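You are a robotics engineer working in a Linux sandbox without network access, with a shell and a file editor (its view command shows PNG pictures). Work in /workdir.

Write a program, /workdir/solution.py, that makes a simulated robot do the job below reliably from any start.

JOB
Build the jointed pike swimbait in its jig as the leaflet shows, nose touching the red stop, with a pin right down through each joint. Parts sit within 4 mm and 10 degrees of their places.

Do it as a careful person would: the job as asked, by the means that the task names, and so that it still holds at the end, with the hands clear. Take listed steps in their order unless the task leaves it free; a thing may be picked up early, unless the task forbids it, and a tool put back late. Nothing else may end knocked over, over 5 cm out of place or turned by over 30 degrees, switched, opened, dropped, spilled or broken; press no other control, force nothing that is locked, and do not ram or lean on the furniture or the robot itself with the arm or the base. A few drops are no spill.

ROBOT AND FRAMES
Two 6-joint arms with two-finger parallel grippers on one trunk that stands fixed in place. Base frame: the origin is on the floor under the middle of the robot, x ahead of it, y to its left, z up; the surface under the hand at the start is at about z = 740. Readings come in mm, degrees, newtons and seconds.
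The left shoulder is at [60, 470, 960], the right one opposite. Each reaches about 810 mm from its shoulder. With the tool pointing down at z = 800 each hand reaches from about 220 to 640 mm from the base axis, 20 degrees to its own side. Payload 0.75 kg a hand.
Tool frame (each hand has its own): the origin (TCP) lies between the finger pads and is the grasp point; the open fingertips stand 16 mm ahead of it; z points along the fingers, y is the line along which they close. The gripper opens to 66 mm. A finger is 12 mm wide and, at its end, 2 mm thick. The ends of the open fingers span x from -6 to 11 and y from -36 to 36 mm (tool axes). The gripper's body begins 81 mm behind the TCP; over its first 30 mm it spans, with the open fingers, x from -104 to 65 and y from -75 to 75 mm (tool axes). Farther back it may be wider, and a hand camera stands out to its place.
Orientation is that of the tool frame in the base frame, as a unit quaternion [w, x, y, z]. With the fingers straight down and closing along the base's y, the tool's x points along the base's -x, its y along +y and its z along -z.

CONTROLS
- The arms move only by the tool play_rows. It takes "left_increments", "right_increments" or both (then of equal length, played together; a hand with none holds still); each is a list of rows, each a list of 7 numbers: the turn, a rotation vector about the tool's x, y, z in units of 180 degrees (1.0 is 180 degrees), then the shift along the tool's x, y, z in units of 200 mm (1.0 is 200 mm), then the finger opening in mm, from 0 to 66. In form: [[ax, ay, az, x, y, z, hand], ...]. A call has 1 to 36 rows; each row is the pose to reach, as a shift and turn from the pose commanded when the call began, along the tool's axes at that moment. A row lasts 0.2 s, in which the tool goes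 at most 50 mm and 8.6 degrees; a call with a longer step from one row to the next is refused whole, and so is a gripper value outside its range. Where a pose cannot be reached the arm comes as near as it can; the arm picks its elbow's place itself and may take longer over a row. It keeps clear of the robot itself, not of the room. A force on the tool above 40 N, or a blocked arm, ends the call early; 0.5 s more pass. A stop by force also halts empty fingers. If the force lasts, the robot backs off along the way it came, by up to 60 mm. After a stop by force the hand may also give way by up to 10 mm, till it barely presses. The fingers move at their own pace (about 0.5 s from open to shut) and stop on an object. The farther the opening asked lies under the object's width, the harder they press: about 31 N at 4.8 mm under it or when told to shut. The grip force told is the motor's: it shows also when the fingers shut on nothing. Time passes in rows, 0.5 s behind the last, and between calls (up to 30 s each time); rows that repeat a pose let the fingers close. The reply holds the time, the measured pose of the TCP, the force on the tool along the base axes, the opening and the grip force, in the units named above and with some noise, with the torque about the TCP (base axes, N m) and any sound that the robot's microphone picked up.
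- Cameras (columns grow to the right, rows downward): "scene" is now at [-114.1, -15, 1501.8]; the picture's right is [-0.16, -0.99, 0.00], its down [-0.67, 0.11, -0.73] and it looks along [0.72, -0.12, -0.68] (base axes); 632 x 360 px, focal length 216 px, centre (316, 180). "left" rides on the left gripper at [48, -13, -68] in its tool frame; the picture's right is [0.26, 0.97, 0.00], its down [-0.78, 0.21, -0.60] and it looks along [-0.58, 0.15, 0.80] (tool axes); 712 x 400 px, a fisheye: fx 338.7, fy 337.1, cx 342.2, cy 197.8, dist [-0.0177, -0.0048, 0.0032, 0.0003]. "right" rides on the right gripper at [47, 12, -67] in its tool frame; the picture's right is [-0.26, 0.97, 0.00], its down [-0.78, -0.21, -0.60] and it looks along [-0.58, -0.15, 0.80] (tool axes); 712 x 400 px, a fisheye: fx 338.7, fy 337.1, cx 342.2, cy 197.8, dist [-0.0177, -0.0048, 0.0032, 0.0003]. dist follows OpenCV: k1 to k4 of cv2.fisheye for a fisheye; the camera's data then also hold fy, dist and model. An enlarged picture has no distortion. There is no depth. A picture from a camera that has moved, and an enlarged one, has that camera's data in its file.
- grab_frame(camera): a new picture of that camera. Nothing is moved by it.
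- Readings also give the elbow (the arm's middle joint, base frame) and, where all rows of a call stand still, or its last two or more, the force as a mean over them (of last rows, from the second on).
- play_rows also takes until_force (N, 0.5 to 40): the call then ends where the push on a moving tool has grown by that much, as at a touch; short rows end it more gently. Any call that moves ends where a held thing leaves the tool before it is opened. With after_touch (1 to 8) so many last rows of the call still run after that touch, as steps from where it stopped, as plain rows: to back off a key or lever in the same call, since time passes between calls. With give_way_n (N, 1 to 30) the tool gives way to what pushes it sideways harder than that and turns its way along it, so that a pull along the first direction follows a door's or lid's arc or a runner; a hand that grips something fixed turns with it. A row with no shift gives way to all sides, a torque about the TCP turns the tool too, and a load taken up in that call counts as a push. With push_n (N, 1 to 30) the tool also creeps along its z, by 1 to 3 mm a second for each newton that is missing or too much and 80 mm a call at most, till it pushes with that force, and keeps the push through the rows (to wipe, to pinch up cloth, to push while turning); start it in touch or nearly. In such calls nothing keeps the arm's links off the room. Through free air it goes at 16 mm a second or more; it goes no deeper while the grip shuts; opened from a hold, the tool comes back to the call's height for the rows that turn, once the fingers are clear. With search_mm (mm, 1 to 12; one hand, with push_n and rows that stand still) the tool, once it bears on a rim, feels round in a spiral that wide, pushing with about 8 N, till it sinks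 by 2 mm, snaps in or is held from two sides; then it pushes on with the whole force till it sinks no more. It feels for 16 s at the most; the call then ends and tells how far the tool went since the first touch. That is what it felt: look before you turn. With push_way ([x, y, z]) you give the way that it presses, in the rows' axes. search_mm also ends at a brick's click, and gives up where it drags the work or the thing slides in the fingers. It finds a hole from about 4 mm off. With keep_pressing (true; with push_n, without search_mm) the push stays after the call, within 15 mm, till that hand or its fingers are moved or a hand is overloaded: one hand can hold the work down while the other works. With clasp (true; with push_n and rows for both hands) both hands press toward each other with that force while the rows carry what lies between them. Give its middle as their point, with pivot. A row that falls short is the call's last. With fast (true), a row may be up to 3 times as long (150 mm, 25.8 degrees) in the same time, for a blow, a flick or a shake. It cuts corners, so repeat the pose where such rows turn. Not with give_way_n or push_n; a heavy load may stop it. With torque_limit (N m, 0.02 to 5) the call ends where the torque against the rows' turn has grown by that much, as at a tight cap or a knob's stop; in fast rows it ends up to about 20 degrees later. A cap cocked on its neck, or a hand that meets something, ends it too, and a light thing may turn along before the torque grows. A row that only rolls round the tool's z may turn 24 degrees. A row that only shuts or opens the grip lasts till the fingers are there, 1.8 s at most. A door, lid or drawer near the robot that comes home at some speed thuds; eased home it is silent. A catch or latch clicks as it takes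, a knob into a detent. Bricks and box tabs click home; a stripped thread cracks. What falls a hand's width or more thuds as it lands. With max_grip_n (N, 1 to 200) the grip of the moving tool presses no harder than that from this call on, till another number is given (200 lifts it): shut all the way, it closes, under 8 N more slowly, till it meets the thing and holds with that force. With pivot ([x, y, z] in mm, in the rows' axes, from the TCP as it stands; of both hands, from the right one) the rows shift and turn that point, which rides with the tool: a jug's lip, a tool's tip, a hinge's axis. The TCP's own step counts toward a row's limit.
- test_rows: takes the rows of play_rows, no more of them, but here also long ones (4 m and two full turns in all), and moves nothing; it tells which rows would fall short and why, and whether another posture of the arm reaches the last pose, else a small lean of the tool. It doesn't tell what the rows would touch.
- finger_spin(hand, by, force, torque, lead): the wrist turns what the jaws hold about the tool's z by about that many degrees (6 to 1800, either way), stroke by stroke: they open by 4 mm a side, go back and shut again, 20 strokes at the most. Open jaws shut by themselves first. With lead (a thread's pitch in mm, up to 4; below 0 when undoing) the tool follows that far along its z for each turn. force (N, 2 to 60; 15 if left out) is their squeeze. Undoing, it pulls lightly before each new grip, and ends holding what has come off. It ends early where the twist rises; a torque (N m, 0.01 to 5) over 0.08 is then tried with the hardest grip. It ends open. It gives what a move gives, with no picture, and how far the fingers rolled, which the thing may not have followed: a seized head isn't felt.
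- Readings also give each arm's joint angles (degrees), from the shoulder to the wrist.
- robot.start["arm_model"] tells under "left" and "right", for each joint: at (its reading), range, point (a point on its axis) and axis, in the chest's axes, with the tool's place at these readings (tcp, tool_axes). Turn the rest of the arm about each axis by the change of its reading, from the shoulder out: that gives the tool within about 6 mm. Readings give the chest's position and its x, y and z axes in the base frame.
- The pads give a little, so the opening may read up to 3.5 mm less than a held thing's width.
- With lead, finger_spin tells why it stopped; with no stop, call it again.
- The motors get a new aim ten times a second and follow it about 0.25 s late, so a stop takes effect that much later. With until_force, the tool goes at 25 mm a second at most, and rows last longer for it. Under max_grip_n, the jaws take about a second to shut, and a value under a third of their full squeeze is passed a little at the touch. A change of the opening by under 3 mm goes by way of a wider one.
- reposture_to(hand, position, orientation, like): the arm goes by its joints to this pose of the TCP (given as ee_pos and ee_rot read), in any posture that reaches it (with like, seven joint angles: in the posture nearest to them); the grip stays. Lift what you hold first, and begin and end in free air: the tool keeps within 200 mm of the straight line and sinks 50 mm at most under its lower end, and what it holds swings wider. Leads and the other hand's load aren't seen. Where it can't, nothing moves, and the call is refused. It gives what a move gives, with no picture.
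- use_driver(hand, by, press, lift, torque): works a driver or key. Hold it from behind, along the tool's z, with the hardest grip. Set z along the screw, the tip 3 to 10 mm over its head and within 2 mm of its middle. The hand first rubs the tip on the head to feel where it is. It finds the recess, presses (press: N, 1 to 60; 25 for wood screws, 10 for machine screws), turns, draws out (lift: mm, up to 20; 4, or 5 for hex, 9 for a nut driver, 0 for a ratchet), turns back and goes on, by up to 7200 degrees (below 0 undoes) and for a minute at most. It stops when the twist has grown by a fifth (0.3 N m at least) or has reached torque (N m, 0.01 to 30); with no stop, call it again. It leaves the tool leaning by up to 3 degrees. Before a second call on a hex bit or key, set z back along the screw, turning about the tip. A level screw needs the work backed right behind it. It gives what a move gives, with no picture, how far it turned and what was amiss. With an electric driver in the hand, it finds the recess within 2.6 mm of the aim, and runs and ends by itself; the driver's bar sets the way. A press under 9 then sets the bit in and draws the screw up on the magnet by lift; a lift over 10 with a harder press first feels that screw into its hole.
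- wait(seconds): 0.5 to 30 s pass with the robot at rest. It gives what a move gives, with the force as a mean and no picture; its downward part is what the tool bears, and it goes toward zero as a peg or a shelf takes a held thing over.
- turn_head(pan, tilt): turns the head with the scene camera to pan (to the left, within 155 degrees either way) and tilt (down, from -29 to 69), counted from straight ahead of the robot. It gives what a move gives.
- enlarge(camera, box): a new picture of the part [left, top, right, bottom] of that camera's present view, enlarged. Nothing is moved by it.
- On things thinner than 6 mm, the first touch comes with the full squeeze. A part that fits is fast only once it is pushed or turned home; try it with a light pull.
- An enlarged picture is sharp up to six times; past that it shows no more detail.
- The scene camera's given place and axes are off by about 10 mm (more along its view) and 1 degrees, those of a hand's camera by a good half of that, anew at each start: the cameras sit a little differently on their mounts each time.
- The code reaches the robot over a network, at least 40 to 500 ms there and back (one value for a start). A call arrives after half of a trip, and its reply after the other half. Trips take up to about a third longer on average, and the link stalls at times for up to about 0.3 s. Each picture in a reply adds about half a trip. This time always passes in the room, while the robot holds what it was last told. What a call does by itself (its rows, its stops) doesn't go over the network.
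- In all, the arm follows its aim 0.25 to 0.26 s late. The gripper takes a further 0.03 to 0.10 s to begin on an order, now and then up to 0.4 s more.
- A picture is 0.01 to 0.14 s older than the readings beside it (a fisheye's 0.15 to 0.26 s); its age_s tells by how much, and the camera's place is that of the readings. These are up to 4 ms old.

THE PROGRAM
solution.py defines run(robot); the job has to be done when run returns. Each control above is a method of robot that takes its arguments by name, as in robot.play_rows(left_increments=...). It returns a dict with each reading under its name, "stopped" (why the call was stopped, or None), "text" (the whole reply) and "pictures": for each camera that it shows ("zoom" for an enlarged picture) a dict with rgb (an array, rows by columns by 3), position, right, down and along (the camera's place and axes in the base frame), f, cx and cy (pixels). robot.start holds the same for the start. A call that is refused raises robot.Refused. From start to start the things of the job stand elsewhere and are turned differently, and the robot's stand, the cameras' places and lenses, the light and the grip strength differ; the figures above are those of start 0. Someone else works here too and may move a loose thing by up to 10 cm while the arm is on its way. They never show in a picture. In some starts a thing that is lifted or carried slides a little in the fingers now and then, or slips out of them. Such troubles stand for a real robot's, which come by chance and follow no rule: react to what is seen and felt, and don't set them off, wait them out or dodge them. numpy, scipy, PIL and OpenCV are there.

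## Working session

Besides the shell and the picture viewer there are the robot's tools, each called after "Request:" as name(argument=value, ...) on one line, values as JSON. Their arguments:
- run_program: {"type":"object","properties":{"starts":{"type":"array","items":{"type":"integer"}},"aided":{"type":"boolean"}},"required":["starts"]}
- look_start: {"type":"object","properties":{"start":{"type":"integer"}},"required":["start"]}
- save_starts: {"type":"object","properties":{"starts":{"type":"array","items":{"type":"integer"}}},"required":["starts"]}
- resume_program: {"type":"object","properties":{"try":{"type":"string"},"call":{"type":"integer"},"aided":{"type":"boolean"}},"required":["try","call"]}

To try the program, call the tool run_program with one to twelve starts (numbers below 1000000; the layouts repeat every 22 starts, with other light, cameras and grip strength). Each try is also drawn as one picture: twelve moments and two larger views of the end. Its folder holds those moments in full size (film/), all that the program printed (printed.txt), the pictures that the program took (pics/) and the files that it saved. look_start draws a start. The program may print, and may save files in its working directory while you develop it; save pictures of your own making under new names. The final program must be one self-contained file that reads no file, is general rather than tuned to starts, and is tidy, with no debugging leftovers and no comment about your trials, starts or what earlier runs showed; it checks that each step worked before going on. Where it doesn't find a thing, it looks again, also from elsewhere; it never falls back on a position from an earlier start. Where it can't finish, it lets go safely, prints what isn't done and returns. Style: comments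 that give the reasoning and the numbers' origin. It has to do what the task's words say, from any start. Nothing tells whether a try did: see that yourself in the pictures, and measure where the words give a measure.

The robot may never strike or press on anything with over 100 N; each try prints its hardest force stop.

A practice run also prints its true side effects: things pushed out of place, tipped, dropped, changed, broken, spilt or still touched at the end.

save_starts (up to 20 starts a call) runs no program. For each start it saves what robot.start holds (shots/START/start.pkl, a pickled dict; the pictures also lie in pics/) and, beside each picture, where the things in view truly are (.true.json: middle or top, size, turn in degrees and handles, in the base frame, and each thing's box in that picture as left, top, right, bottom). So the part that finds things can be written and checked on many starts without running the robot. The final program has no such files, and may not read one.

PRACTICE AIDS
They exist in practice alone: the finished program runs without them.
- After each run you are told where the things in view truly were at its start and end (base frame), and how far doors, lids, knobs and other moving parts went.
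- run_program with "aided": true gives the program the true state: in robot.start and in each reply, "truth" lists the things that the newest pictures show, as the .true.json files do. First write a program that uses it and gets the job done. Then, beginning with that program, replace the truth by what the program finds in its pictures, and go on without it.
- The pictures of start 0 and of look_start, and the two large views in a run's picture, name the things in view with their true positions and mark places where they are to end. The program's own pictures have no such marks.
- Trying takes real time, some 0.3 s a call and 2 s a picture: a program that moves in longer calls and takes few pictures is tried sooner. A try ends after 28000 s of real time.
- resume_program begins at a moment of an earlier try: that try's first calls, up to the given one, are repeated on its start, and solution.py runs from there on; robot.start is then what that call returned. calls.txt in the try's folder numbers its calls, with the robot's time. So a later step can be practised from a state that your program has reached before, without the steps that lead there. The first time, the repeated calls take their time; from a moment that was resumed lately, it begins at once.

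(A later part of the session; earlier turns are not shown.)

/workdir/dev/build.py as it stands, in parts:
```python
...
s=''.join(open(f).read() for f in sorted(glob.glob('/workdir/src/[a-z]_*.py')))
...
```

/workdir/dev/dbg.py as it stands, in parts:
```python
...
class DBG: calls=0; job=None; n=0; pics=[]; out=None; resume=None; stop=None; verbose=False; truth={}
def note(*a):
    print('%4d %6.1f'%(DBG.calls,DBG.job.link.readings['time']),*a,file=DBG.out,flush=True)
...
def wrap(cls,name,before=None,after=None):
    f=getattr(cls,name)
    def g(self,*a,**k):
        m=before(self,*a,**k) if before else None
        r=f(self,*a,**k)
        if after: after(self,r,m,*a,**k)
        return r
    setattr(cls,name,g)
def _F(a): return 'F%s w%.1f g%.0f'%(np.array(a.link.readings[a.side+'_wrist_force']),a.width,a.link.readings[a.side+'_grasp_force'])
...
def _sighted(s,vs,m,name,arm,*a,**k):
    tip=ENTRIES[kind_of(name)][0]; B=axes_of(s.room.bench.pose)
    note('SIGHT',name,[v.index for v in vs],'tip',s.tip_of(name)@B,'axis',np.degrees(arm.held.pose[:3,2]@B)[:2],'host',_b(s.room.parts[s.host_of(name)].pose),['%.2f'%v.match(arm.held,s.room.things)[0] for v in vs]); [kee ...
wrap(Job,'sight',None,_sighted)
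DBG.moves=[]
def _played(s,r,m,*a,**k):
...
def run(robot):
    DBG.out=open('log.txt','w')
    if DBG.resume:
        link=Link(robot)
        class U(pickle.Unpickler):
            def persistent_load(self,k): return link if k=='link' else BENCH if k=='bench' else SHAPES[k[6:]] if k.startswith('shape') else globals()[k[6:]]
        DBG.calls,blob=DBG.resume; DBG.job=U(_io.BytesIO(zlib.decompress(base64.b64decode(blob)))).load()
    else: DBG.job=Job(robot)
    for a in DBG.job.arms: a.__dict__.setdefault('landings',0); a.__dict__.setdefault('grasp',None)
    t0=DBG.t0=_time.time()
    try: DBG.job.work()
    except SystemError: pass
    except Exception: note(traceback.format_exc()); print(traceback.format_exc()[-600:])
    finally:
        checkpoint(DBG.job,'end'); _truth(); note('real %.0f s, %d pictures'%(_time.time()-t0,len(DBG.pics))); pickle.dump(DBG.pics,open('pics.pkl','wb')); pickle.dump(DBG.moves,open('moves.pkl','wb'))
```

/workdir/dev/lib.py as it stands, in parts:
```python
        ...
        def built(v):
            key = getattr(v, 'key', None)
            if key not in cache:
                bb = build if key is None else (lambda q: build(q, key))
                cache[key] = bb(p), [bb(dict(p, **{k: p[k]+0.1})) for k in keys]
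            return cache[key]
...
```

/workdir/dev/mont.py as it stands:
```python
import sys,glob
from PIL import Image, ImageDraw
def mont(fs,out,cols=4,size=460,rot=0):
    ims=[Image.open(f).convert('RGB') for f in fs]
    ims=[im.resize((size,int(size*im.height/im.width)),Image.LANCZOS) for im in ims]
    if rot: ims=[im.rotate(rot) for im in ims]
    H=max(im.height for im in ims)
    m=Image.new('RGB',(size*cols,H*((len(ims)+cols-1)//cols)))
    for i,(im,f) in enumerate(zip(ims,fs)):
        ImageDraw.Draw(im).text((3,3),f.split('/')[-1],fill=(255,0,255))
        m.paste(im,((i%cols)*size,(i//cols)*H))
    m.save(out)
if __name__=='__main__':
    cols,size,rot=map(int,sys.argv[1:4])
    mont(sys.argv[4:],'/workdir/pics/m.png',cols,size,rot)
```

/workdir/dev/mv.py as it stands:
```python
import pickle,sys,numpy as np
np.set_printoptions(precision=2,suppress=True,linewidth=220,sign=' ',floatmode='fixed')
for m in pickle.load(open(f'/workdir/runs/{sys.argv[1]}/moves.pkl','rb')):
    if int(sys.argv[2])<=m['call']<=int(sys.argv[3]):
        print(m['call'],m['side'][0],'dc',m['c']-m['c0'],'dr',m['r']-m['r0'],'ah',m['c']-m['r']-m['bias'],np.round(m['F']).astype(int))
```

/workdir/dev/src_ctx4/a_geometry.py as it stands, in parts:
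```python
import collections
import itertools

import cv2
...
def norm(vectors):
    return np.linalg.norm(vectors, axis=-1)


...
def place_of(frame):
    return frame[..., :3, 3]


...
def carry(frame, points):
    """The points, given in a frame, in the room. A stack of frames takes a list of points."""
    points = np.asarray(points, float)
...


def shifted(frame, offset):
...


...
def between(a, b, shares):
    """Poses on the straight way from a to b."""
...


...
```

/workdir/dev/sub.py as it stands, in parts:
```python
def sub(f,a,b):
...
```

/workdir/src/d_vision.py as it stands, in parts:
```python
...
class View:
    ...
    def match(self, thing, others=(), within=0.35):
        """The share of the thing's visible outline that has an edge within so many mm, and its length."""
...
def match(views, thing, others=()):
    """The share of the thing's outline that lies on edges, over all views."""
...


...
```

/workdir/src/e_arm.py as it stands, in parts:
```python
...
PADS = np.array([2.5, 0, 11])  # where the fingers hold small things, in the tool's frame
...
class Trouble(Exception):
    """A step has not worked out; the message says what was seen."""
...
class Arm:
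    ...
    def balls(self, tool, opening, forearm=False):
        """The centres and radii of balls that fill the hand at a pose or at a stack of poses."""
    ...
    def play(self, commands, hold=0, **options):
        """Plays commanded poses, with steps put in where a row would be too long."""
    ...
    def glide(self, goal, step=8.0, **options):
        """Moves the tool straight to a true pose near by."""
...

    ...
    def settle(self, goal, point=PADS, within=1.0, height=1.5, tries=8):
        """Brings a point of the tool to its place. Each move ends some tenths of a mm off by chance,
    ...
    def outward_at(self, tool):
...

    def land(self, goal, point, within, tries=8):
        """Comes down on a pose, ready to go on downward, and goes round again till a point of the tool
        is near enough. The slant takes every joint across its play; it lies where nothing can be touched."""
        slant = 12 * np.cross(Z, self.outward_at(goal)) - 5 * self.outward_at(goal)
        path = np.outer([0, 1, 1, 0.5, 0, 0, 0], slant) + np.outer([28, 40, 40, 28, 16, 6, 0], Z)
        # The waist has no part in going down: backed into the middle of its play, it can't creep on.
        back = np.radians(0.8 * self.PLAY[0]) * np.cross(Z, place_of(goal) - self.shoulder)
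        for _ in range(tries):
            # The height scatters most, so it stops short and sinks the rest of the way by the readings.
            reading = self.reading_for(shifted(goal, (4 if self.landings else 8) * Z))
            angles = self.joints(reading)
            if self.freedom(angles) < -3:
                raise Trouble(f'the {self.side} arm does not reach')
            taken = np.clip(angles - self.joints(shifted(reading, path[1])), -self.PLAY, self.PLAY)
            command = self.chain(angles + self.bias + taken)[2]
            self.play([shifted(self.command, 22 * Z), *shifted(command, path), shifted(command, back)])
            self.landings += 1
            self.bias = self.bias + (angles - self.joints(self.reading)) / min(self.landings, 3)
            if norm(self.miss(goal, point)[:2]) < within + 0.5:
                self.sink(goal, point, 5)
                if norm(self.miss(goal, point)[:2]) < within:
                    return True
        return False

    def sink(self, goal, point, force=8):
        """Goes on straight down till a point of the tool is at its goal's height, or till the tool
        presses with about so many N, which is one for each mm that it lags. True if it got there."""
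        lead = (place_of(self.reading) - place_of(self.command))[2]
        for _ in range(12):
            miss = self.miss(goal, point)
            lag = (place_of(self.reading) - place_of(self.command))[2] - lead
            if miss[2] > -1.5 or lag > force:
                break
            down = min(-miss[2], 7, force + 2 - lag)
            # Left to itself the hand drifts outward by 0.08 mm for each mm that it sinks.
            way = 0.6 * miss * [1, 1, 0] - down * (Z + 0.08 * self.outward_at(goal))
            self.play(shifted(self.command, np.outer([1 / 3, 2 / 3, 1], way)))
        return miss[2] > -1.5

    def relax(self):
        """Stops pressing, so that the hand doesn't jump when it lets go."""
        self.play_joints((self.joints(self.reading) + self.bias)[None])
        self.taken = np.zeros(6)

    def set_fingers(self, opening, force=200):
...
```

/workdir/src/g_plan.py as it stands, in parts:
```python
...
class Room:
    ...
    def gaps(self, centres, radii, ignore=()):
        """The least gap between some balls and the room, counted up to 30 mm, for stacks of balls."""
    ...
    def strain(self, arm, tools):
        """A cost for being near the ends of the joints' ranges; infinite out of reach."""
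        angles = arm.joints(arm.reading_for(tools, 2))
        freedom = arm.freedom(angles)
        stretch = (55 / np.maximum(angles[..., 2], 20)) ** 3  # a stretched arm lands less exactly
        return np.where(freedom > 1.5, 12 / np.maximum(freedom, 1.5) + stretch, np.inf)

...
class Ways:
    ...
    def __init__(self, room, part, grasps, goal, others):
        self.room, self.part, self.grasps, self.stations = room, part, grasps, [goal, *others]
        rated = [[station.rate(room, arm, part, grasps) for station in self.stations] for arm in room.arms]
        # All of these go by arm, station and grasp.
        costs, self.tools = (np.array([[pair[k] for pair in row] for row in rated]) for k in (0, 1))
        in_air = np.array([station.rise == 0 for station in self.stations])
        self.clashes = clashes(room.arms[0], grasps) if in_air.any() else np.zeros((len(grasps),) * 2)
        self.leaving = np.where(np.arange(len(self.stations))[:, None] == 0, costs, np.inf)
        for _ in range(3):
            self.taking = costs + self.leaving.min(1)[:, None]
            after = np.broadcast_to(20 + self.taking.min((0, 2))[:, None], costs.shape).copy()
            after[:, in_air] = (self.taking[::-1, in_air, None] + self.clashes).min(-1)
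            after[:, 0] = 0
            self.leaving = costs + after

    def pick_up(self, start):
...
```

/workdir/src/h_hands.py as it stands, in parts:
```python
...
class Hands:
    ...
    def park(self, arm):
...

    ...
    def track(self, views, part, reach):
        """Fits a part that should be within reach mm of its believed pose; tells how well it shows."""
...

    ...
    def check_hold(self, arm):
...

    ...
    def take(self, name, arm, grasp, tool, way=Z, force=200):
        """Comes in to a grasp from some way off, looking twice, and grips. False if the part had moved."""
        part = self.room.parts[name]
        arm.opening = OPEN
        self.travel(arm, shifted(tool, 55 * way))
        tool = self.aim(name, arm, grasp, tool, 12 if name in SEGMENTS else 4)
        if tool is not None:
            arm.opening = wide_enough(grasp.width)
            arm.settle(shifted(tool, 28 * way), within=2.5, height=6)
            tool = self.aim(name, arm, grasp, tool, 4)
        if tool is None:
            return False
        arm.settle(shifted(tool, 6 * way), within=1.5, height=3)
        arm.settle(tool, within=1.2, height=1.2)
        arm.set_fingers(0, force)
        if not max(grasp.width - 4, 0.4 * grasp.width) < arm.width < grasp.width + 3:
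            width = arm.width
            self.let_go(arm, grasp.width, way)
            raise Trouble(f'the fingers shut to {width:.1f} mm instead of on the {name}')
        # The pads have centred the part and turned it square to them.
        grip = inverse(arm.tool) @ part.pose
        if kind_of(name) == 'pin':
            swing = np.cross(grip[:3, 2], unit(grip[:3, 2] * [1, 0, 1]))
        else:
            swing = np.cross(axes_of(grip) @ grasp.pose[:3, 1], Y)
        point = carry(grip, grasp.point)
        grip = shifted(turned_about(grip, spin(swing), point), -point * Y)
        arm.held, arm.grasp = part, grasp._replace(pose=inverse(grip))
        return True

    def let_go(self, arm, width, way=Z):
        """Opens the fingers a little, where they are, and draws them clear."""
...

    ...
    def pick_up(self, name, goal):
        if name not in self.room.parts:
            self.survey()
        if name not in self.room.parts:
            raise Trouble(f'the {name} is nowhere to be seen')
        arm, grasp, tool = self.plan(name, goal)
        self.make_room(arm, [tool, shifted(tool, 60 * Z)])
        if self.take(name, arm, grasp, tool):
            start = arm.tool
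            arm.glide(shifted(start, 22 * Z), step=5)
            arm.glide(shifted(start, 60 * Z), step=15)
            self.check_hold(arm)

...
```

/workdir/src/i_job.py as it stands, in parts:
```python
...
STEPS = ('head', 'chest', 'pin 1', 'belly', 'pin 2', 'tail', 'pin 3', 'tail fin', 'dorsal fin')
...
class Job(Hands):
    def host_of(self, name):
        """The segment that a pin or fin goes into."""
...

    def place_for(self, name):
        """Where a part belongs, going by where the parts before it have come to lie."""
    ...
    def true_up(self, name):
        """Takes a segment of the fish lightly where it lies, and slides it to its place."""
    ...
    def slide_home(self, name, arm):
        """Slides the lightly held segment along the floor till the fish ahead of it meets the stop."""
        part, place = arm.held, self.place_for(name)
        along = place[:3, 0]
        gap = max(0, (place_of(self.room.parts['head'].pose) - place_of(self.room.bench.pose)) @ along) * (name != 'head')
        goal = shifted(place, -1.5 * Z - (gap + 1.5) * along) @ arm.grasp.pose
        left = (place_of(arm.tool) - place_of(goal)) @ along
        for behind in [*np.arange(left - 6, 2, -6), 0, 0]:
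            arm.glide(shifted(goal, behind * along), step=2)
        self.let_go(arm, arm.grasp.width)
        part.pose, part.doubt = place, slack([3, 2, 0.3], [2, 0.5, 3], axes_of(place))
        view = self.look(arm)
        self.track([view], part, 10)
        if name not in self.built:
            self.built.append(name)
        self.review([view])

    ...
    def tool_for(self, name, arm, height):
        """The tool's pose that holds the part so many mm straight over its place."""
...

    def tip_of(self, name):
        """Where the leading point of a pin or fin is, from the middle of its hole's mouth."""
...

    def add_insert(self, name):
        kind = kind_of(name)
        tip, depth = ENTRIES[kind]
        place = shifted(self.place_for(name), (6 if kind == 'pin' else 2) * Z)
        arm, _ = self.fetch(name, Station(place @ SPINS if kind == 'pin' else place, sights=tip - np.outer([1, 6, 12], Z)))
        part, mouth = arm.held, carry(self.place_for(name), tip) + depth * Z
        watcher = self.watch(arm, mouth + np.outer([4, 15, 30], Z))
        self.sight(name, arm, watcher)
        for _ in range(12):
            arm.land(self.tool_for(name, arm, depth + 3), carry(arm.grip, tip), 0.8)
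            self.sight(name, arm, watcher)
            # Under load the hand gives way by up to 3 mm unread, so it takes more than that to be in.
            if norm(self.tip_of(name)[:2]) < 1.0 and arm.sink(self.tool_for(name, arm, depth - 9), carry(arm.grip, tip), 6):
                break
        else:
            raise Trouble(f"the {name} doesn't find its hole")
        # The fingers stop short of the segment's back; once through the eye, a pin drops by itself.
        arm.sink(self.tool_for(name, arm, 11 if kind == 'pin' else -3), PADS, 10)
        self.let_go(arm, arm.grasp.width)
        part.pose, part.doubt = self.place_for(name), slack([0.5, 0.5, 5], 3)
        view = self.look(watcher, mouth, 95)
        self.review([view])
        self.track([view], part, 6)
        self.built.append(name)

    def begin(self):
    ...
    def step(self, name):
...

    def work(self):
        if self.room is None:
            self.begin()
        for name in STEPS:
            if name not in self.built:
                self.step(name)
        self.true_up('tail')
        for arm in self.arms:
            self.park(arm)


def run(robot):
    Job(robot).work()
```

View /workdir/pics/m.png

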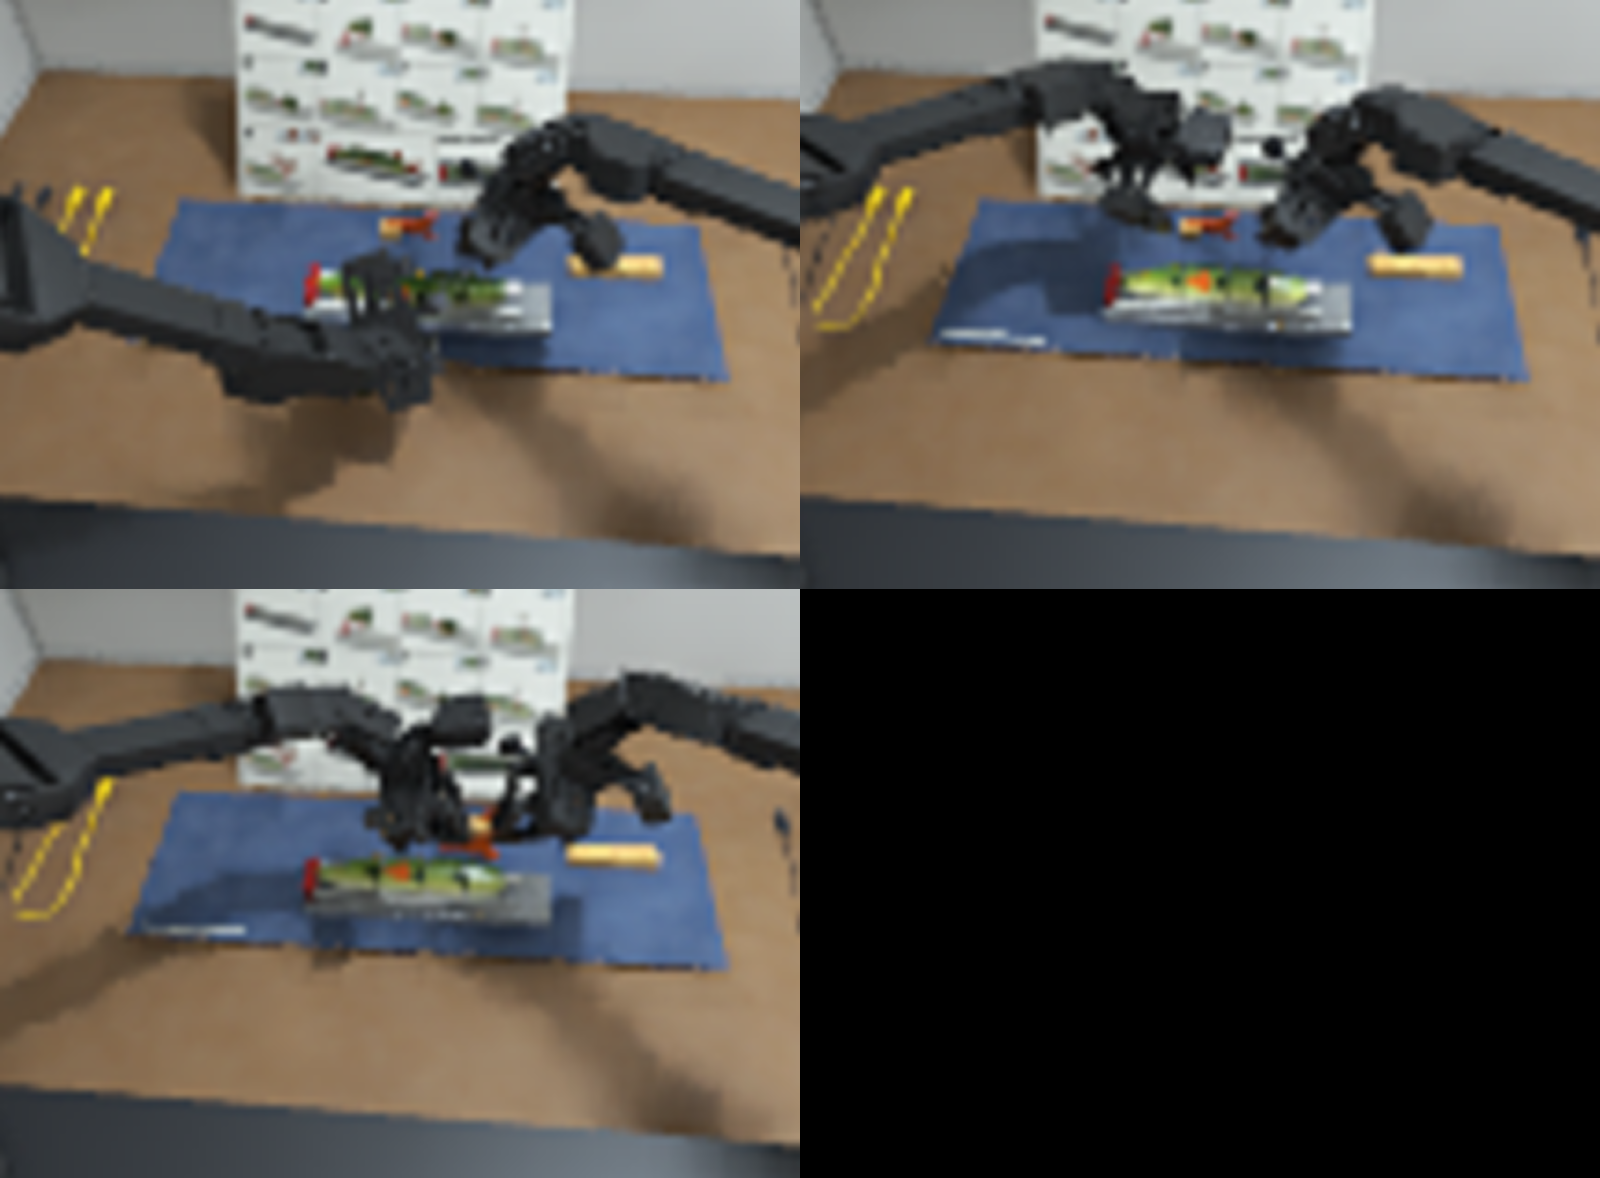

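```bash
cd /workdir && python3 dev/mont.py 2 450 0 runs/023_start0/pics/348_zoom.png runs/022_start0/pics/346_zoom.png
```

```text
(no output)
```

View /workdir/pics/m.png

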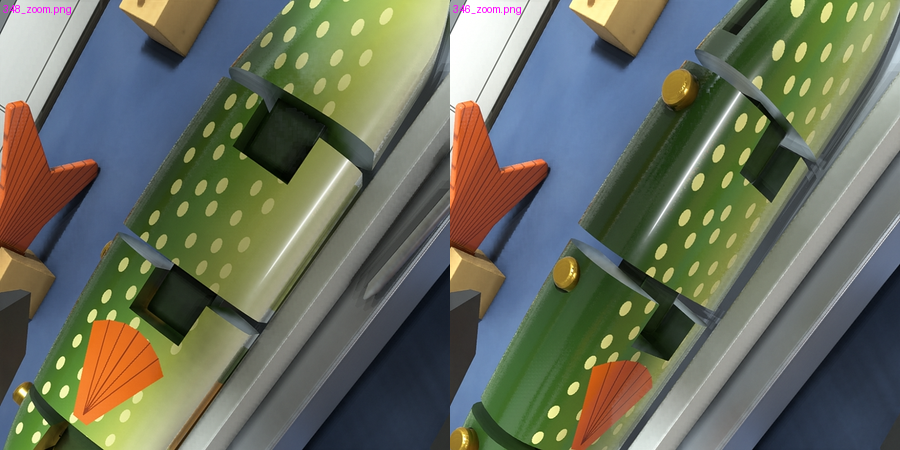

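```bash
cd /workdir && grep -A2 "fingers . F.*g3[0-9]" runs/022_start0/log.txt runs/021_start0/log.txt | cut -d: -f2- | cut -c1-150 | grep -v "^--" | sed 's/runs.*log.txt-//' | head -30; python3 dev/mv.py 022_start0 286 298;  python3 dev/mv.py 022_start0 317 321; python3 dev/mv.py 023_start0 358 371
```

```text
 258  430.7 fingers r F[1.2 0.4 1.4] w6.4 g31
 259  432.4    glide r miss [ 1.2  1.  -0.7] F[-0.5 -0.2 -2.2] w6.5 g31  held [386.1  75.8  44.6] r[-1.  -1.7  0.2]
 260  433.8    glide r miss [1.2 0.1 0.1] F[ 0.2 -0.6 -2.6] w6.5 g31  held [386.1  74.9  83.5] r[-0.7 -1.6  0.2]
 318  535.4 fingers l F[-0.2 -0.1  0.3] w3.2 g31
 319  537.2    glide l miss [ -3.2  -2.6 -14.3] F[ 8.5 -3.9 -5.9] w3.2 g31  held [ 74.1 110.4  13.5] r[5.5 1.8 4.9]
 320  538.8    glide l miss [ 0.6  1.1 11.3] F[-0.3  0.8 -2.3] w3.1 g31  held [ 78.1 114.1  76.2] r[6.1 0.4 5.2]
  99  181.0 fingers r F[-3.5 -3.7  2.4] w6.3 g31
 100  182.8    glide r miss [ 1.  -0.5 -1.8] F[ 3.4  3.5 -3.5] w6.3 g31  held [317.2  75.   42.9] r[-3.6 -0.1 -0.1]
 101  184.1    glide r miss [-1.3  0.3  0.4] F[ 0.3  0.6 -3. ] w6.3 g31  held [315.   75.7  83. ] r[-3.4 -0.   0.4]
 146  256.4 fingers r F[ 0.7  1.2 -0.1] w25.8 g31
 147  258.1    glide r miss [ 2.6 -1.2 -0.6] F[ 3.1  6.4 -3. ] w25.8 g31  held [176.7 -68.4  -6.7] r[ -0.2   0.1 -87.8]
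 148  259.5    glide r miss [-0.2 -0.8  0.6] F[ 0.9 -0.7 -2.9] w25.8 g31  held [173.7 -67.8  32.8] r[ -0.1   0.7 -87.8]
 186  316.1 fingers r F[-0.1 -1.9  0.3] w6.3 g31
 187  317.9    glide r miss [-1.7  0.3  1.4] F[ 0.6  2.  -2.7] w6.3 g30  held [349.6  74.4  47.7] r[ 2.8 -0.2  0.3]
 188  319.3    glide r miss [ 0.5 -0.4 -0.8] F[ 0.   0.6 -2.7] w6.3 g31  held [351.8  73.7  83.5] r[ 2.8 -0.7  0.1]
 227  380.9 fingers l F[-6.4  2.1  2.1] w22.5 g31
 228  382.6    glide l miss [-2.1 -1.1 -0.6] F[ 6.6 -1.8 -2.5] w22.5 g31  held [-166.8   92.6    5.9] r[  0.7  -0.2 165.7]
 229  383.9    glide l miss [-0.6 -0.6 -0.9] F[ 0.1  0.1 -2.4] w22.5 g31  held [-165.4   92.9   43.6] r[  1.    0.  165.6]
 259  431.6 fingers r F[0.3 0.8 1. ] w6.3 g31
 260  433.4    glide r miss [2.  0.5 1.4] F[ 1.   0.3 -1.9] w6.3 g31  held [387.7  74.8  47.7] r[-1.1 -2.2 -0.4]
 261  434.7    glide r miss [ 0.5 -0.2  0. ] F[ 0.8  1.3 -1.9] w6.3 g31  held [386.3  74.1  84.3] r[-0.8 -1.7 -0.1]
286 r dc [-0.01 -1.38  1.66  0.36 -0.37 -0.37] dr [-0.03 -1.18  1.34  0.16 -0.19 -0.04] ah [-0.22  0.87  0.21  0.23 -0.25 -0.33] [-1 -1  0]
287 r dc [-0.17  0.57 -0.69  0.07  0.14 -0.18] dr [ 0.01  0.31 -0.31 -0.02 -0.20 -0.09] ah [-0.40  1.14 -0.17  0.32  0.09 -0.42] [ 1  1  2]
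288 r dc [-0.10  0.05  0.02  0.06 -0.05 -0.13] dr [-0.19  0.31 -0.33  0.09  0.14 -0.12] ah [-0.30  0.89  0.18  0.29 -0.11 -0.43] [ 0  1  2]
291 r dc [-0.02  0.51  0.42  0.14 -0.91 -0.23] dr [ 0.05  0.30  0.70  0.07 -1.33 -0.17] ah [-0.37  1.09 -0.10  0.36  0.31 -0.49] [ 0  0  2]
292 r dc [-0.02  0.18  0.44  0.10 -0.61 -0.16] dr [-0.21 -0.02  0.33  0.37 -1.02 -0.38] ah [-0.17  1.29  0.01  0.10  0.72 -0.28] [ 3  2  6]
293 r dc [ 0.09 -0.23  1.12  0.09 -0.89 -0.09] dr [-0.08 -0.12  0.45  0.15 -0.81 -0.06] ah [-0.01  1.19  0.67  0.04  0.64 -0.31] [ 4  4  8]
296 r dc [-0.04  0.80 -0.13  0.13 -0.65 -0.21] dr [ 0.11  0.68  0.95 -0.16 -0.43  0.08] ah [-0.15  1.30 -0.41  0.33  0.42 -0.61] [ 0  1  2]
297 r dc [-0.08  1.18 -1.62 -0.03  0.45  0.01] dr [-0.03  1.16 -0.52  0.17 -0.03 -0.19] ah [-0.21  1.32 -1.50  0.12  0.90 -0.41] [-5 -5  0]
298 r dc [ 0.21 -1.32  1.50 -0.12 -0.90  0.41] dr [-0.04  0.11  0.15  0.11 -0.00 -0.21] ah [ 0.04 -0.11 -0.15 -0.11  0.00  0.21] [ 5  4  0]
317 l dc [ 0.05 -0.10 -0.06 -0.01  0.09  0.00] dr [ 0.06 -0.24  0.35 -0.38 -0.49  0.18] ah [ 0.44  0.70 -0.75  0.22  0.68 -0.09] [-1  1  1]
318 l dc [ 0.00  0.00  0.00 -0.00  0.00  0.00] dr [ 0.14  0.12 -0.22 -0.18  0.14  0.16] ah [ 0.30  0.58 -0.53  0.39  0.54 -0.25] [ 0  0  0]
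319 l dc [-0.67 -3.83  1.33  1.66  1.65 -2.42] dr [-0.10 -1.44  0.65  1.98  1.53 -1.79] ah [-0.26 -1.81  0.15  0.07  0.66 -0.89] [ 8 -4 -6]
320 l dc [-0.00 -4.29 -1.99  1.17  3.43 -3.27] dr [ 0.06 -4.77 -2.21  1.42  4.61 -4.16] ah [-0.33 -1.33  0.37 -0.18 -0.53  0.00] [ 0  1 -2]
321 r dc [ -57.93  -58.72   61.66  -10.76   22.04 -164.73] dr [ -57.87  -58.81   61.79   -9.81   21.66 -164.75] ah [-0.15  0.50 -1.54 -1.15  1.37  0.26] [ 4  0  0]
358 r dc [-0.03  3.45 -1.44  0.80 -0.59 -2.08] dr [-0.01  3.56 -1.91  0.30 -0.38 -1.72] ah [-0.30  0.68  0.02  0.67 -0.32 -0.62] [-7 -3  1]
360 r dc [ 0.02  2.43 -0.32  1.65 -1.28 -2.07] dr [-0.02  2.62 -0.68  1.40 -1.35 -1.76] ah [-0.26  0.49  0.38  0.93 -0.26 -0.93] [-7 -4  2]
361 r dc [ 0.65  0.35  0.07 -0.02 -0.37  0.00] dr [-0.03  0.24 -0.19  0.48 -0.44 -0.46] ah [ 0.42  0.60  0.64  0.43 -0.19 -0.47] [-1 -1  2]
362 r dc [ 0.07  0.31  1.04  0.13  0.49 -0.33] dr [ 0.01  0.33  0.89  0.07  0.40 -0.72] ah [ 0.48  0.58  0.79  0.49 -0.10 -0.08] [ 5  0  8]
363 r dc [ 0.06 -0.09 -1.27  0.05 -0.49  0.00] dr [ 0.03  0.37 -1.47  0.06  0.02  0.20] ah [ 0.51  0.12  0.99  0.48 -0.61 -0.28] [-2 -2  2]
364 r dc [-0.03 -0.04  0.58 -0.01  0.42 -0.00] dr [ 0.03 -0.02  0.72  0.12 -0.14 -0.17] ah [ 0.45  0.10  0.85  0.34 -0.06 -0.11] [ 2  2  0]
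365 r dc [-0.58 -1.65 -0.06  0.02  0.21 -0.00] dr [-0.00 -0.07  0.01 -0.03  0.25 -0.03] ah [-0.14 -1.49  0.78  0.38 -0.10 -0.08] [ 6  4 -4]
366 r dc [-0.06 -0.11 -0.67  0.02 -0.01  0.00] dr [ 0.04 -0.44  0.19  0.08 -0.18 -0.00] ah [-0.24 -1.15 -0.08  0.32  0.07 -0.08] [ 2  1 -3]
367 r dc [-0.03  0.06 -0.00 -0.01 -0.31  0.00] dr [-0.04  0.01 -0.35 -0.29  0.13  0.23] ah [-0.23 -1.10  0.27  0.60 -0.37 -0.31] [ 1  0 -2]
368 r dc [ 0.01  1.69  0.06 -0.02 -0.17  0.00] dr [-0.03  0.03 -0.04  0.24 -0.31 -0.22] ah [-0.19  0.56  0.37  0.35 -0.23 -0.09] [-4 -3  2]
369 r dc [ 0.00  0.00  0.00  0.00  0.00  0.00] dr [ 0.15  0.06  0.24  0.20  0.15 -0.01] ah [-0.34  0.50  0.14  0.15 -0.38 -0.08] [-5 -4  4]
370 r dc [ 0.01 -4.18  1.74 -1.59  1.26  2.38] dr [ 0.10 -1.10  0.91 -2.22  0.93  2.67] ah [-0.43 -2.58  0.97  0.77 -0.04 -0.36] [  8   8 -10]
371 r dc [-0.12 -4.55  0.19 -1.55  2.33  3.01] dr [-0.27 -5.95  0.44 -1.23  2.31  2.52] ah [-0.28 -1.18  0.72  0.46 -0.02  0.13] [ 8  6 -2]
```

```bash
cd /workdir && cat > /tmp/e4.py <<'EOF'
exec(open('/workdir/dev/sub.py').read())
between('src/e_arm.py','    def sink(self','    def relax(self','''    def sink(self, goal, point=PADS, force=4.5, step=3.0):
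        """Goes on straight down till a point of the tool is at its goal's height; True if it got there.
        It gives up at a touch. Friction alone reads up to 3 N, and each mm of lag adds about 1 N.
        A hand that presses also drifts outward, and 8 mm of that would roll the fish over."""
        lead, start = (place_of(self.reading) - place_of(self.command))[2], self.miss(goal, point)
        for _ in range(20):
            miss = self.miss(goal, point)
            lag = (place_of(self.reading) - place_of(self.command))[2] - lead
            if self.link.readings[self.side + '_wrist_force'][2] > force or lag > force + 3 or norm(miss[:2]) > norm(start[:2]) + 2.5:
                return False
            if miss[2] > -1.2:
                return True
            # In free air too it drifts outward, by 0.08 mm for each mm that it sinks.
            way = 0.5 * miss * [1, 1, 0] - min(-miss[2], step) * (Z + 0.08 * self.outward_at(goal))
            self.play(shifted(self.command, np.outer([0.5, 1], way)))
        return False

''')
sub('src/e_arm.py','''                self.sink(goal, point, 5)
''','''                self.sink(goal, point, step=5)
''')
sub('src/h_hands.py','''        arm.settle(shifted(tool, 6 * way), within=1.5, height=3)
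        arm.settle(tool, within=1.2, height=1.2)
''','''        for _ in range(3):
            arm.settle(shifted(tool, 7 * way), within=1.3, height=3)
            # Stepping down by the readings doesn't overshoot, and it stops on the part's holder.
            arm.sink(tool, step=4) if way is Z else arm.settle(tool, within=1.2, height=1.2)
            if norm(arm.miss(tool, PADS)) < 2.5:
                break
''')
sub('src/h_hands.py','''        if self.take(name, arm, grasp, tool):
            start = arm.tool
            arm.glide(shifted(start, 22 * Z), step=5)
''','''        # Gripped hard and askew, a fin would jam in its holder and drag the board along.
        if self.take(name, arm, grasp, tool, force=10 if 'fin' in name else 200):
            start = arm.tool
            arm.glide(shifted(start, 22 * Z), step=5)
            if 'fin' in name:
                arm.set_fingers(0)
''')
sub('src/g_plan.py','''        return np.where(freedom > 1.5, 12 / np.maximum(freedom, 1.5) + stretch, np.inf)''','''        return np.where(freedom > 1.5, 20 / np.maximum(freedom, 1.5) + stretch, np.inf)''')
sub('src/i_job.py','''            if norm(self.tip_of(name)[:2]) < 1.0 and arm.sink(self.tool_for(name, arm, depth - 9), carry(arm.grip, tip), 6):
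                break
        else:
            raise Trouble(f"the {name} doesn't find its hole")
''','''            if norm(self.tip_of(name)[:2]) < 1.0 and arm.sink(self.tool_for(name, arm, depth - 7), carry(arm.grip, tip)):
                break
        else:
            raise Trouble(f"the {name} doesn't find its hole")
        self.built.append(name)
''')
sub('src/i_job.py','''        arm.sink(self.tool_for(name, arm, 11 if kind == 'pin' else -3), PADS, 10)
''','''        arm.sink(self.tool_for(name, arm, 11 if kind == 'pin' else -4), force=9, step=5)
''')
sub('src/i_job.py','''        self.track([view], part, 6)
        self.built.append(name)
''','''        if self.track([view], part, 6) < 0.45:
            raise SystemError(f'the {name} is not in its place')
''')
sub('src/i_job.py','''        part, place = arm.held, self.place_for(name)
        along''','''        part, place = arm.held, self.place_for(name)
        if name not in self.built:
            self.built.append(name)
        along''')
sub('src/i_job.py','''        self.track([view], part, 10)
        if name not in self.built:
            self.built.append(name)
''','''        self.track([view], part, 10)
''')
between('src/i_job.py','    def work(self)','def run(','''    def recover(self):
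        """After a trouble: notes what has slipped, lets go of the fish and draws both hands clear."""
        for arm in self.arms:
            with contextlib.suppress(Trouble):
                self.check_hold(arm)
            with contextlib.suppress(Trouble):
                if arm.held in self.anchors or arm.held is None and arm.opening == 0:
                    self.let_go(arm, arm.width)
                elif self.room.gaps(*arm.balls(arm.tool, arm.width)) < 25:
                    arm.glide(shifted(arm.tool, 50 * Z))

    def work(self):
        if self.room is None:
            self.begin()
        for _ in range(4):
            try:
                for name in STEPS:
                    if name not in self.built:
                        self.step(name)
                self.true_up('tail')
                break
            except Trouble as trouble:
                print(trouble)
                self.recover()
        for arm in self.arms:
            self.park(arm)


''')
sub('src/a_geometry.py','import collections\n','import collections\nimport contextlib\n')
sub('dev/dbg.py','''def run(robot):
''','''_tinit=Trouble.__init__
def tinit(self,*a): _tinit(self,*a); note('TROUBLE',*a)
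Trouble.__init__=tinit
def run(robot):
''')
sub('dev/dbg.py',"except SystemError: pass","except SystemError as e: note('STOP',e); print('STOP',e)")
sub('dev/dbg.py',"print(traceback.format_exc()[-600:])","print(traceback.format_exc()[-300:])")
sub('dev/dbg.py',"""wrap(Job,'sight',None,_sighted)""","""wrap(Job,'sight',None,_sighted)
wrap(Arm,'play',None,lambda s,r,m,*a,**k:DBG.verbose and note('        play',s.side[0],_F(s)))""")
sub('dev/dbg.py',"""['%.2f'%v.match(arm.held,s.room.things)[0] for v in vs])""","""['%.2f'%v.match(t,s.room.things)[0] for t in (arm.held,s.room.parts[s.host_of(name)]) for v in vs])""")
EOF
python3 /tmp/e4.py; python3 dev/t2.py 0 4 8 | grep "fin\|start\|pin 1"; python3 dev/build.py dbg.py
```

```text
start 0
   pin 1: take[r t50v f25 e89 [ 0  0 -3] sk0] to[r t50v f12 e53] 0s
   tail fin: take[l t41v f7 e48 [24  0  2] sk8] to[l t40v f29 e68] hand[r t30^ f31 e67 [45  0 13] at [460.  20. 878.]] to[r t30^ f26 e75] 6s
   dorsal fin: take[r t47v f8 e51 [ 4  0 10] sk16] to[r t45v f22 e71] 0s
start 4
   pin 1: take[l t55v f2 e43 [ 0  0 -3] sk0] to[l t55v f34 e103] 0s
   tail fin: take[l t36v f12 e57 [24  0  2] sk8] to[l t35v f16 e59] 4s
   dorsal fin: take[l t47v f8 e50 [ 4  0 10] sk16] to[l t45v f25 e76] 0s
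start 8
   pin 1: take[r t45v f28 e90 [ 0  0 -3] sk0] to[r t45v f19 e65] 0s
   tail fin: take[r t52^ f4 e46 [45  0 13] sk16] to[r t50^ f28 e91] 4s
   dorsal fin: take[r t41v f8 e49 [ 4  0 10] sk8] to[r t40v f27 e78] 0s
1968 lines
```

Request:
run_program(starts=[0,1,4,8], aided=true)

```text
start 0: the program ran to its end; ended at 65 s after 30 calls; force stops 0; side effects: none; picture: runs/024_start0/film.png
truly, at the start (base frame, mm): pike head middle [379.0, 300.0, 761.0], turned -109.0 degrees; pike chest segment middle [467.0, 223.0, 773.0], turned -5.0 degrees; pike belly segment middle [389.0, 1.0, 762.0], turned -178.0 degrees; pike tail segment middle [585.0, 369.0, 772.0], turned 75.0 degrees; hinge pin middle [559.0, -139.0, 772.0], turned -90.0 degrees; hinge pin middle [559.0, -209.0, 772.0], turned -90.0 degrees; tail fin middle [600.0, 72.0, 774.0], turned -90.0 degrees; dorsal fin middle [600.0, -22.0, 779.0], turned -90.0 degrees; swimbait jig middle [485.0, 47.0, 771.0], turned -90.0 degrees; swimbait board middle [530.0, 50.0, 756.0], turned -90.0 degrees; black lead middle [521.0, -415.0, 742.0]
truly, at the end (base frame, mm): pike head middle [379.0, 300.0, 761.0], turned -109.0 degrees; pike chest segment middle [467.0, 223.0, 773.0], turned -5.0 degrees; pike belly segment middle [389.0, 1.0, 762.0], turned -178.0 degrees; pike tail segment middle [585.0, 369.0, 772.0], turned 75.0 degrees; hinge pin middle [559.0, -139.0, 772.0], turned -90.0 degrees; hinge pin middle [559.0, -174.0, 772.0], turned -90.0 degrees; tail fin middle [600.0, 72.0, 774.0], turned -90.0 degrees; yellow lead middle [520.0, 515.0, 742.0]; swimbait jig middle [485.0, 47.0, 771.0], turned -90.0 degrees; swimbait board middle [530.0, 50.0, 756.0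], turned -90.0 degrees; yellow lead middle [520.0, -500.0, 742.0]; black lead middle [521.0, -415.0, 742.0]; black lead middle [521.0, 600.0, 742.0]; yellow plug middle [648.0, 495.0, 747.0], turned -90.0 degrees; yellow plug middle [648.0, 535.0, 747.0], turned -90.0 degrees; black plug middle [646.0, 580.0, 747.0], turned -90.0 degrees
 take
    arm.sink(tool, step=4) if way is Z else arm.settle(tool, within=1.2, height=1.2)
    ~~~~~~~~^^^^^^^^^^^^^^
  File "solution.py", line 1901, in g
    if after: after(self,r,m,*a,**k)
              ~~~~~^^^^^^^^^^^^^^^^^
TypeError: <lambda>() missing 1 required positional argument: 'point'

start 1: the program ran to its end; ended at 58 s after 29 calls; force stops 0; side effects: none; picture: runs/024_start1/film.png
truly, at the start (base frame, mm): pike head middle [455.0, 333.0, 772.0], turned -76.0 degrees; pike chest segment middle [609.0, 330.0, 773.0], turned -9.0 degrees; pike belly segment middle [442.0, -223.0, 773.0], turned 150.0 degrees; pike tail segment middle [519.0, 341.0, 772.0], turned -115.0 degrees; tail fin middle [600.0, 72.0, 774.0], turned -90.0 degrees; swimbait jig middle [485.0, 47.0, 771.0], turned -90.0 degrees; swimbait board middle [530.0, 50.0, 756.0], turned -90.0 degrees; black lead middle [521.0, -415.0, 742.0]; yellow lead middle [520.0, -500.0, 742.0]; black plug middle [646.0, -395.0, 747.0], turned -90.0 degrees; black plug middle [646.0, -435.0, 747.0], turned -90.0 degrees
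truly, at the end (base frame, mm): pike head middle [455.0, 333.0, 772.0], turned -76.0 degrees; pike chest segment middle [609.0, 330.0, 773.0], turned -9.0 degrees; pike belly segment middle [442.0, -223.0, 773.0], turned 150.0 degrees; pike tail segment middle [519.0, 341.0, 772.0], turned -115.0 degrees; hinge pin middle [559.0, -139.0, 772.0], turned -90.0 degrees; hinge pin middle [559.0, -174.0, 772.0], turned -90.0 degrees; hinge pin middle [559.0, -209.0, 772.0], turned -90.0 degrees; tail fin middle [600.0, 72.0, 774.0], turned -90.0 degrees; dorsal fin middle [600.0, -22.0, 779.0], turned -90.0 degrees; yellow lead middle [520.0, 515.0, 742.0]; yellow plug middle [648.0, 495.0, 747.0], turned -90.0 degrees; swimbait jig middle [485.0, 47.0, 771.0], turned -90.0 degrees; swimbait board middle [530.0, 50.0, 756.0], turned -90.0 degrees; yellow plug middle [648.0, 535.0, 747.0], turned -90.0 degrees; black lead middle [521.0, 600.0, 742.0]; black plug middle [646.0, 580.0, 747.0], turned -90.0 degrees
 take
    arm.sink(tool, step=4) if way is Z else arm.settle(tool, within=1.2, height=1.2)
    ~~~~~~~~^^^^^^^^^^^^^^
  File "solution.py", line 1901, in g
    if after: after(self,r,m,*a,**k)
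              ~~~~~^^^^^^^^^^^^^^^^^
TypeError: <lambda>() missing 1 required positional argument: 'point'

start 4: the program ran to its end; ended at 55 s after 33 calls; force stops 0; side effects: none; picture: runs/024_start4/film.png
truly, at the start (base frame, mm): pike head middle [387.0, 75.0, 765.0], turned -167.0 degrees; pike chest segment middle [562.0, 203.0, 773.0], turned 66.0 degrees; pike belly segment middle [373.0, 193.0, 762.0], turned -39.0 degrees; pike tail segment middle [500.0, 429.0, 772.0], turned -30.0 degrees; hinge pin middle [559.0, -89.0, 772.0], turned -90.0 degrees; hinge pin middle [559.0, -124.0, 772.0], turned -90.0 degrees; hinge pin middle [559.0, -159.0, 772.0], turned -90.0 degrees; tail fin middle [600.0, 122.0, 774.0], turned -90.0 degrees; dorsal fin middle [600.0, 28.0, 779.0], turned -90.0 degrees; swimbait jig middle [485.0, 97.0, 771.0], turned -90.0 degrees; swimbait board middle [530.0, 100.0, 756.0], turned -90.0 degrees; black lead middle [521.0, -365.0, 742.0]
truly, at the end (base frame, mm): pike head middle [387.0, 75.0, 765.0], turned -167.0 degrees; pike chest segment middle [562.0, 203.0, 773.0], turned 66.0 degrees; pike belly segment middle [373.0, 193.0, 762.0], turned -39.0 degrees; pike tail segment middle [500.0, 429.0, 772.0], turned -30.0 degrees; tail fin middle [600.0, 122.0, 774.0], turned -90.0 degrees; dorsal fin middle [600.0, 28.0, 779.0], turned -90.0 degrees; swimbait jig middle [485.0, 97.0, 771.0], turned -90.0 degrees; swimbait board middle [530.0, 100.0, 756.0], turned -90.0 degrees; yellow lead middle [520.0, -450.0, 742.0]; black lead middle [521.0, -365.0, 742.0]; yellow plug middle [648.0, -470.0, 747.0], turned -90.0 degrees; swimbait leaflet middle [810.0, 48.0, 873.0], turned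 -93.0 degrees; yellow plug middle [648.0, -430.0, 747.0], turned -90.0 degrees; black plug middle [646.0, -385.0, 747.0], turned -90.0 degrees
 take
    arm.sink(tool, step=4) if way is Z else arm.settle(tool, within=1.2, height=1.2)
    ~~~~~~~~^^^^^^^^^^^^^^
  File "solution.py", line 1901, in g
    if after: after(self,r,m,*a,**k)
              ~~~~~^^^^^^^^^^^^^^^^^
TypeError: <lambda>() missing 1 required positional argument: 'point'

start 8: the program ran to its end; ended at 57 s after 31 calls; force stops 0; side effects: none; picture: runs/024_start8/film.png
truly, at the start (base frame, mm): pike head middle [385.0, 85.0, 761.0], turned -127.0 degrees; pike chest segment middle [478.0, 366.0, 766.0], turned -71.0 degrees; pike belly segment middle [385.0, -34.0, 766.0], turned 5.0 degrees; pike tail segment middle [625.0, 121.0, 772.0], turned 125.0 degrees; hinge pin middle [559.0, -189.0, 772.0], turned -90.0 degrees; hinge pin middle [559.0, -224.0, 772.0], turned -90.0 degrees; tail fin middle [600.0, 22.0, 774.0], turned -90.0 degrees; dorsal fin middle [600.0, -72.0, 779.0], turned -90.0 degrees; swimbait jig middle [485.0, -3.0, 771.0], turned -90.0 degrees; swimbait board middle [530.0, 0.0, 756.0], turned -90.0 degrees; black lead middle [521.0, -465.0, 742.0]; yellow lead middle [520.0, -550.0, 742.0]; black plug middle [646.0, -445.0, 747.0], turned -90.0 degrees
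truly, at the end (base frame, mm): pike head middle [385.0, 85.0, 761.0], turned -127.0 degrees; pike chest segment middle [478.0, 366.0, 766.0], turned -71.0 degrees; pike belly segment middle [385.0, -34.0, 766.0], turned 5.0 degrees; pike tail segment middle [625.0, 121.0, 772.0], turned 125.0 degrees; tail fin middle [600.0, 22.0, 774.0], turned -90.0 degrees; dorsal fin middle [600.0, -72.0, 779.0], turned -90.0 degrees; swimbait jig middle [485.0, -3.0, 771.0], turned -90.0 degrees; swimbait board middle [530.0, 0.0, 756.0], turned -90.0 degrees; yellow lead middle [520.0, -550.0, 742.0]; black lead middle [521.0, -465.0, 742.0]; yellow plug middle [648.0, -530.0, 747.0], turned -90.0 degrees; black plug middle [646.0, -485.0, 747.0], turned -90.0 degrees; yellow lead middle [520.0, 465.0, 742.0]; yellow plug middle [648.0, -570.0, 747.0], turned -90.0 degrees; black plug middle [646.0, -445.0, 747.0], turned -90.0 degrees; swimbait leaflet middle [790.0, -69.0, 873.0], turned -87.0 degrees
 take
    arm.sink(tool, step=4) if way is Z else arm.settle(tool, within=1.2, height=1.2)
    ~~~~~~~~^^^^^^^^^^^^^^
  File "solution.py", line 1901, in g
    if after: after(self,r,m,*a,**k)
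              ~~~~~^^^^^^^^^^^^^^^^^
TypeError: <lambda>() missing 1 required positional argument: 'point'
```

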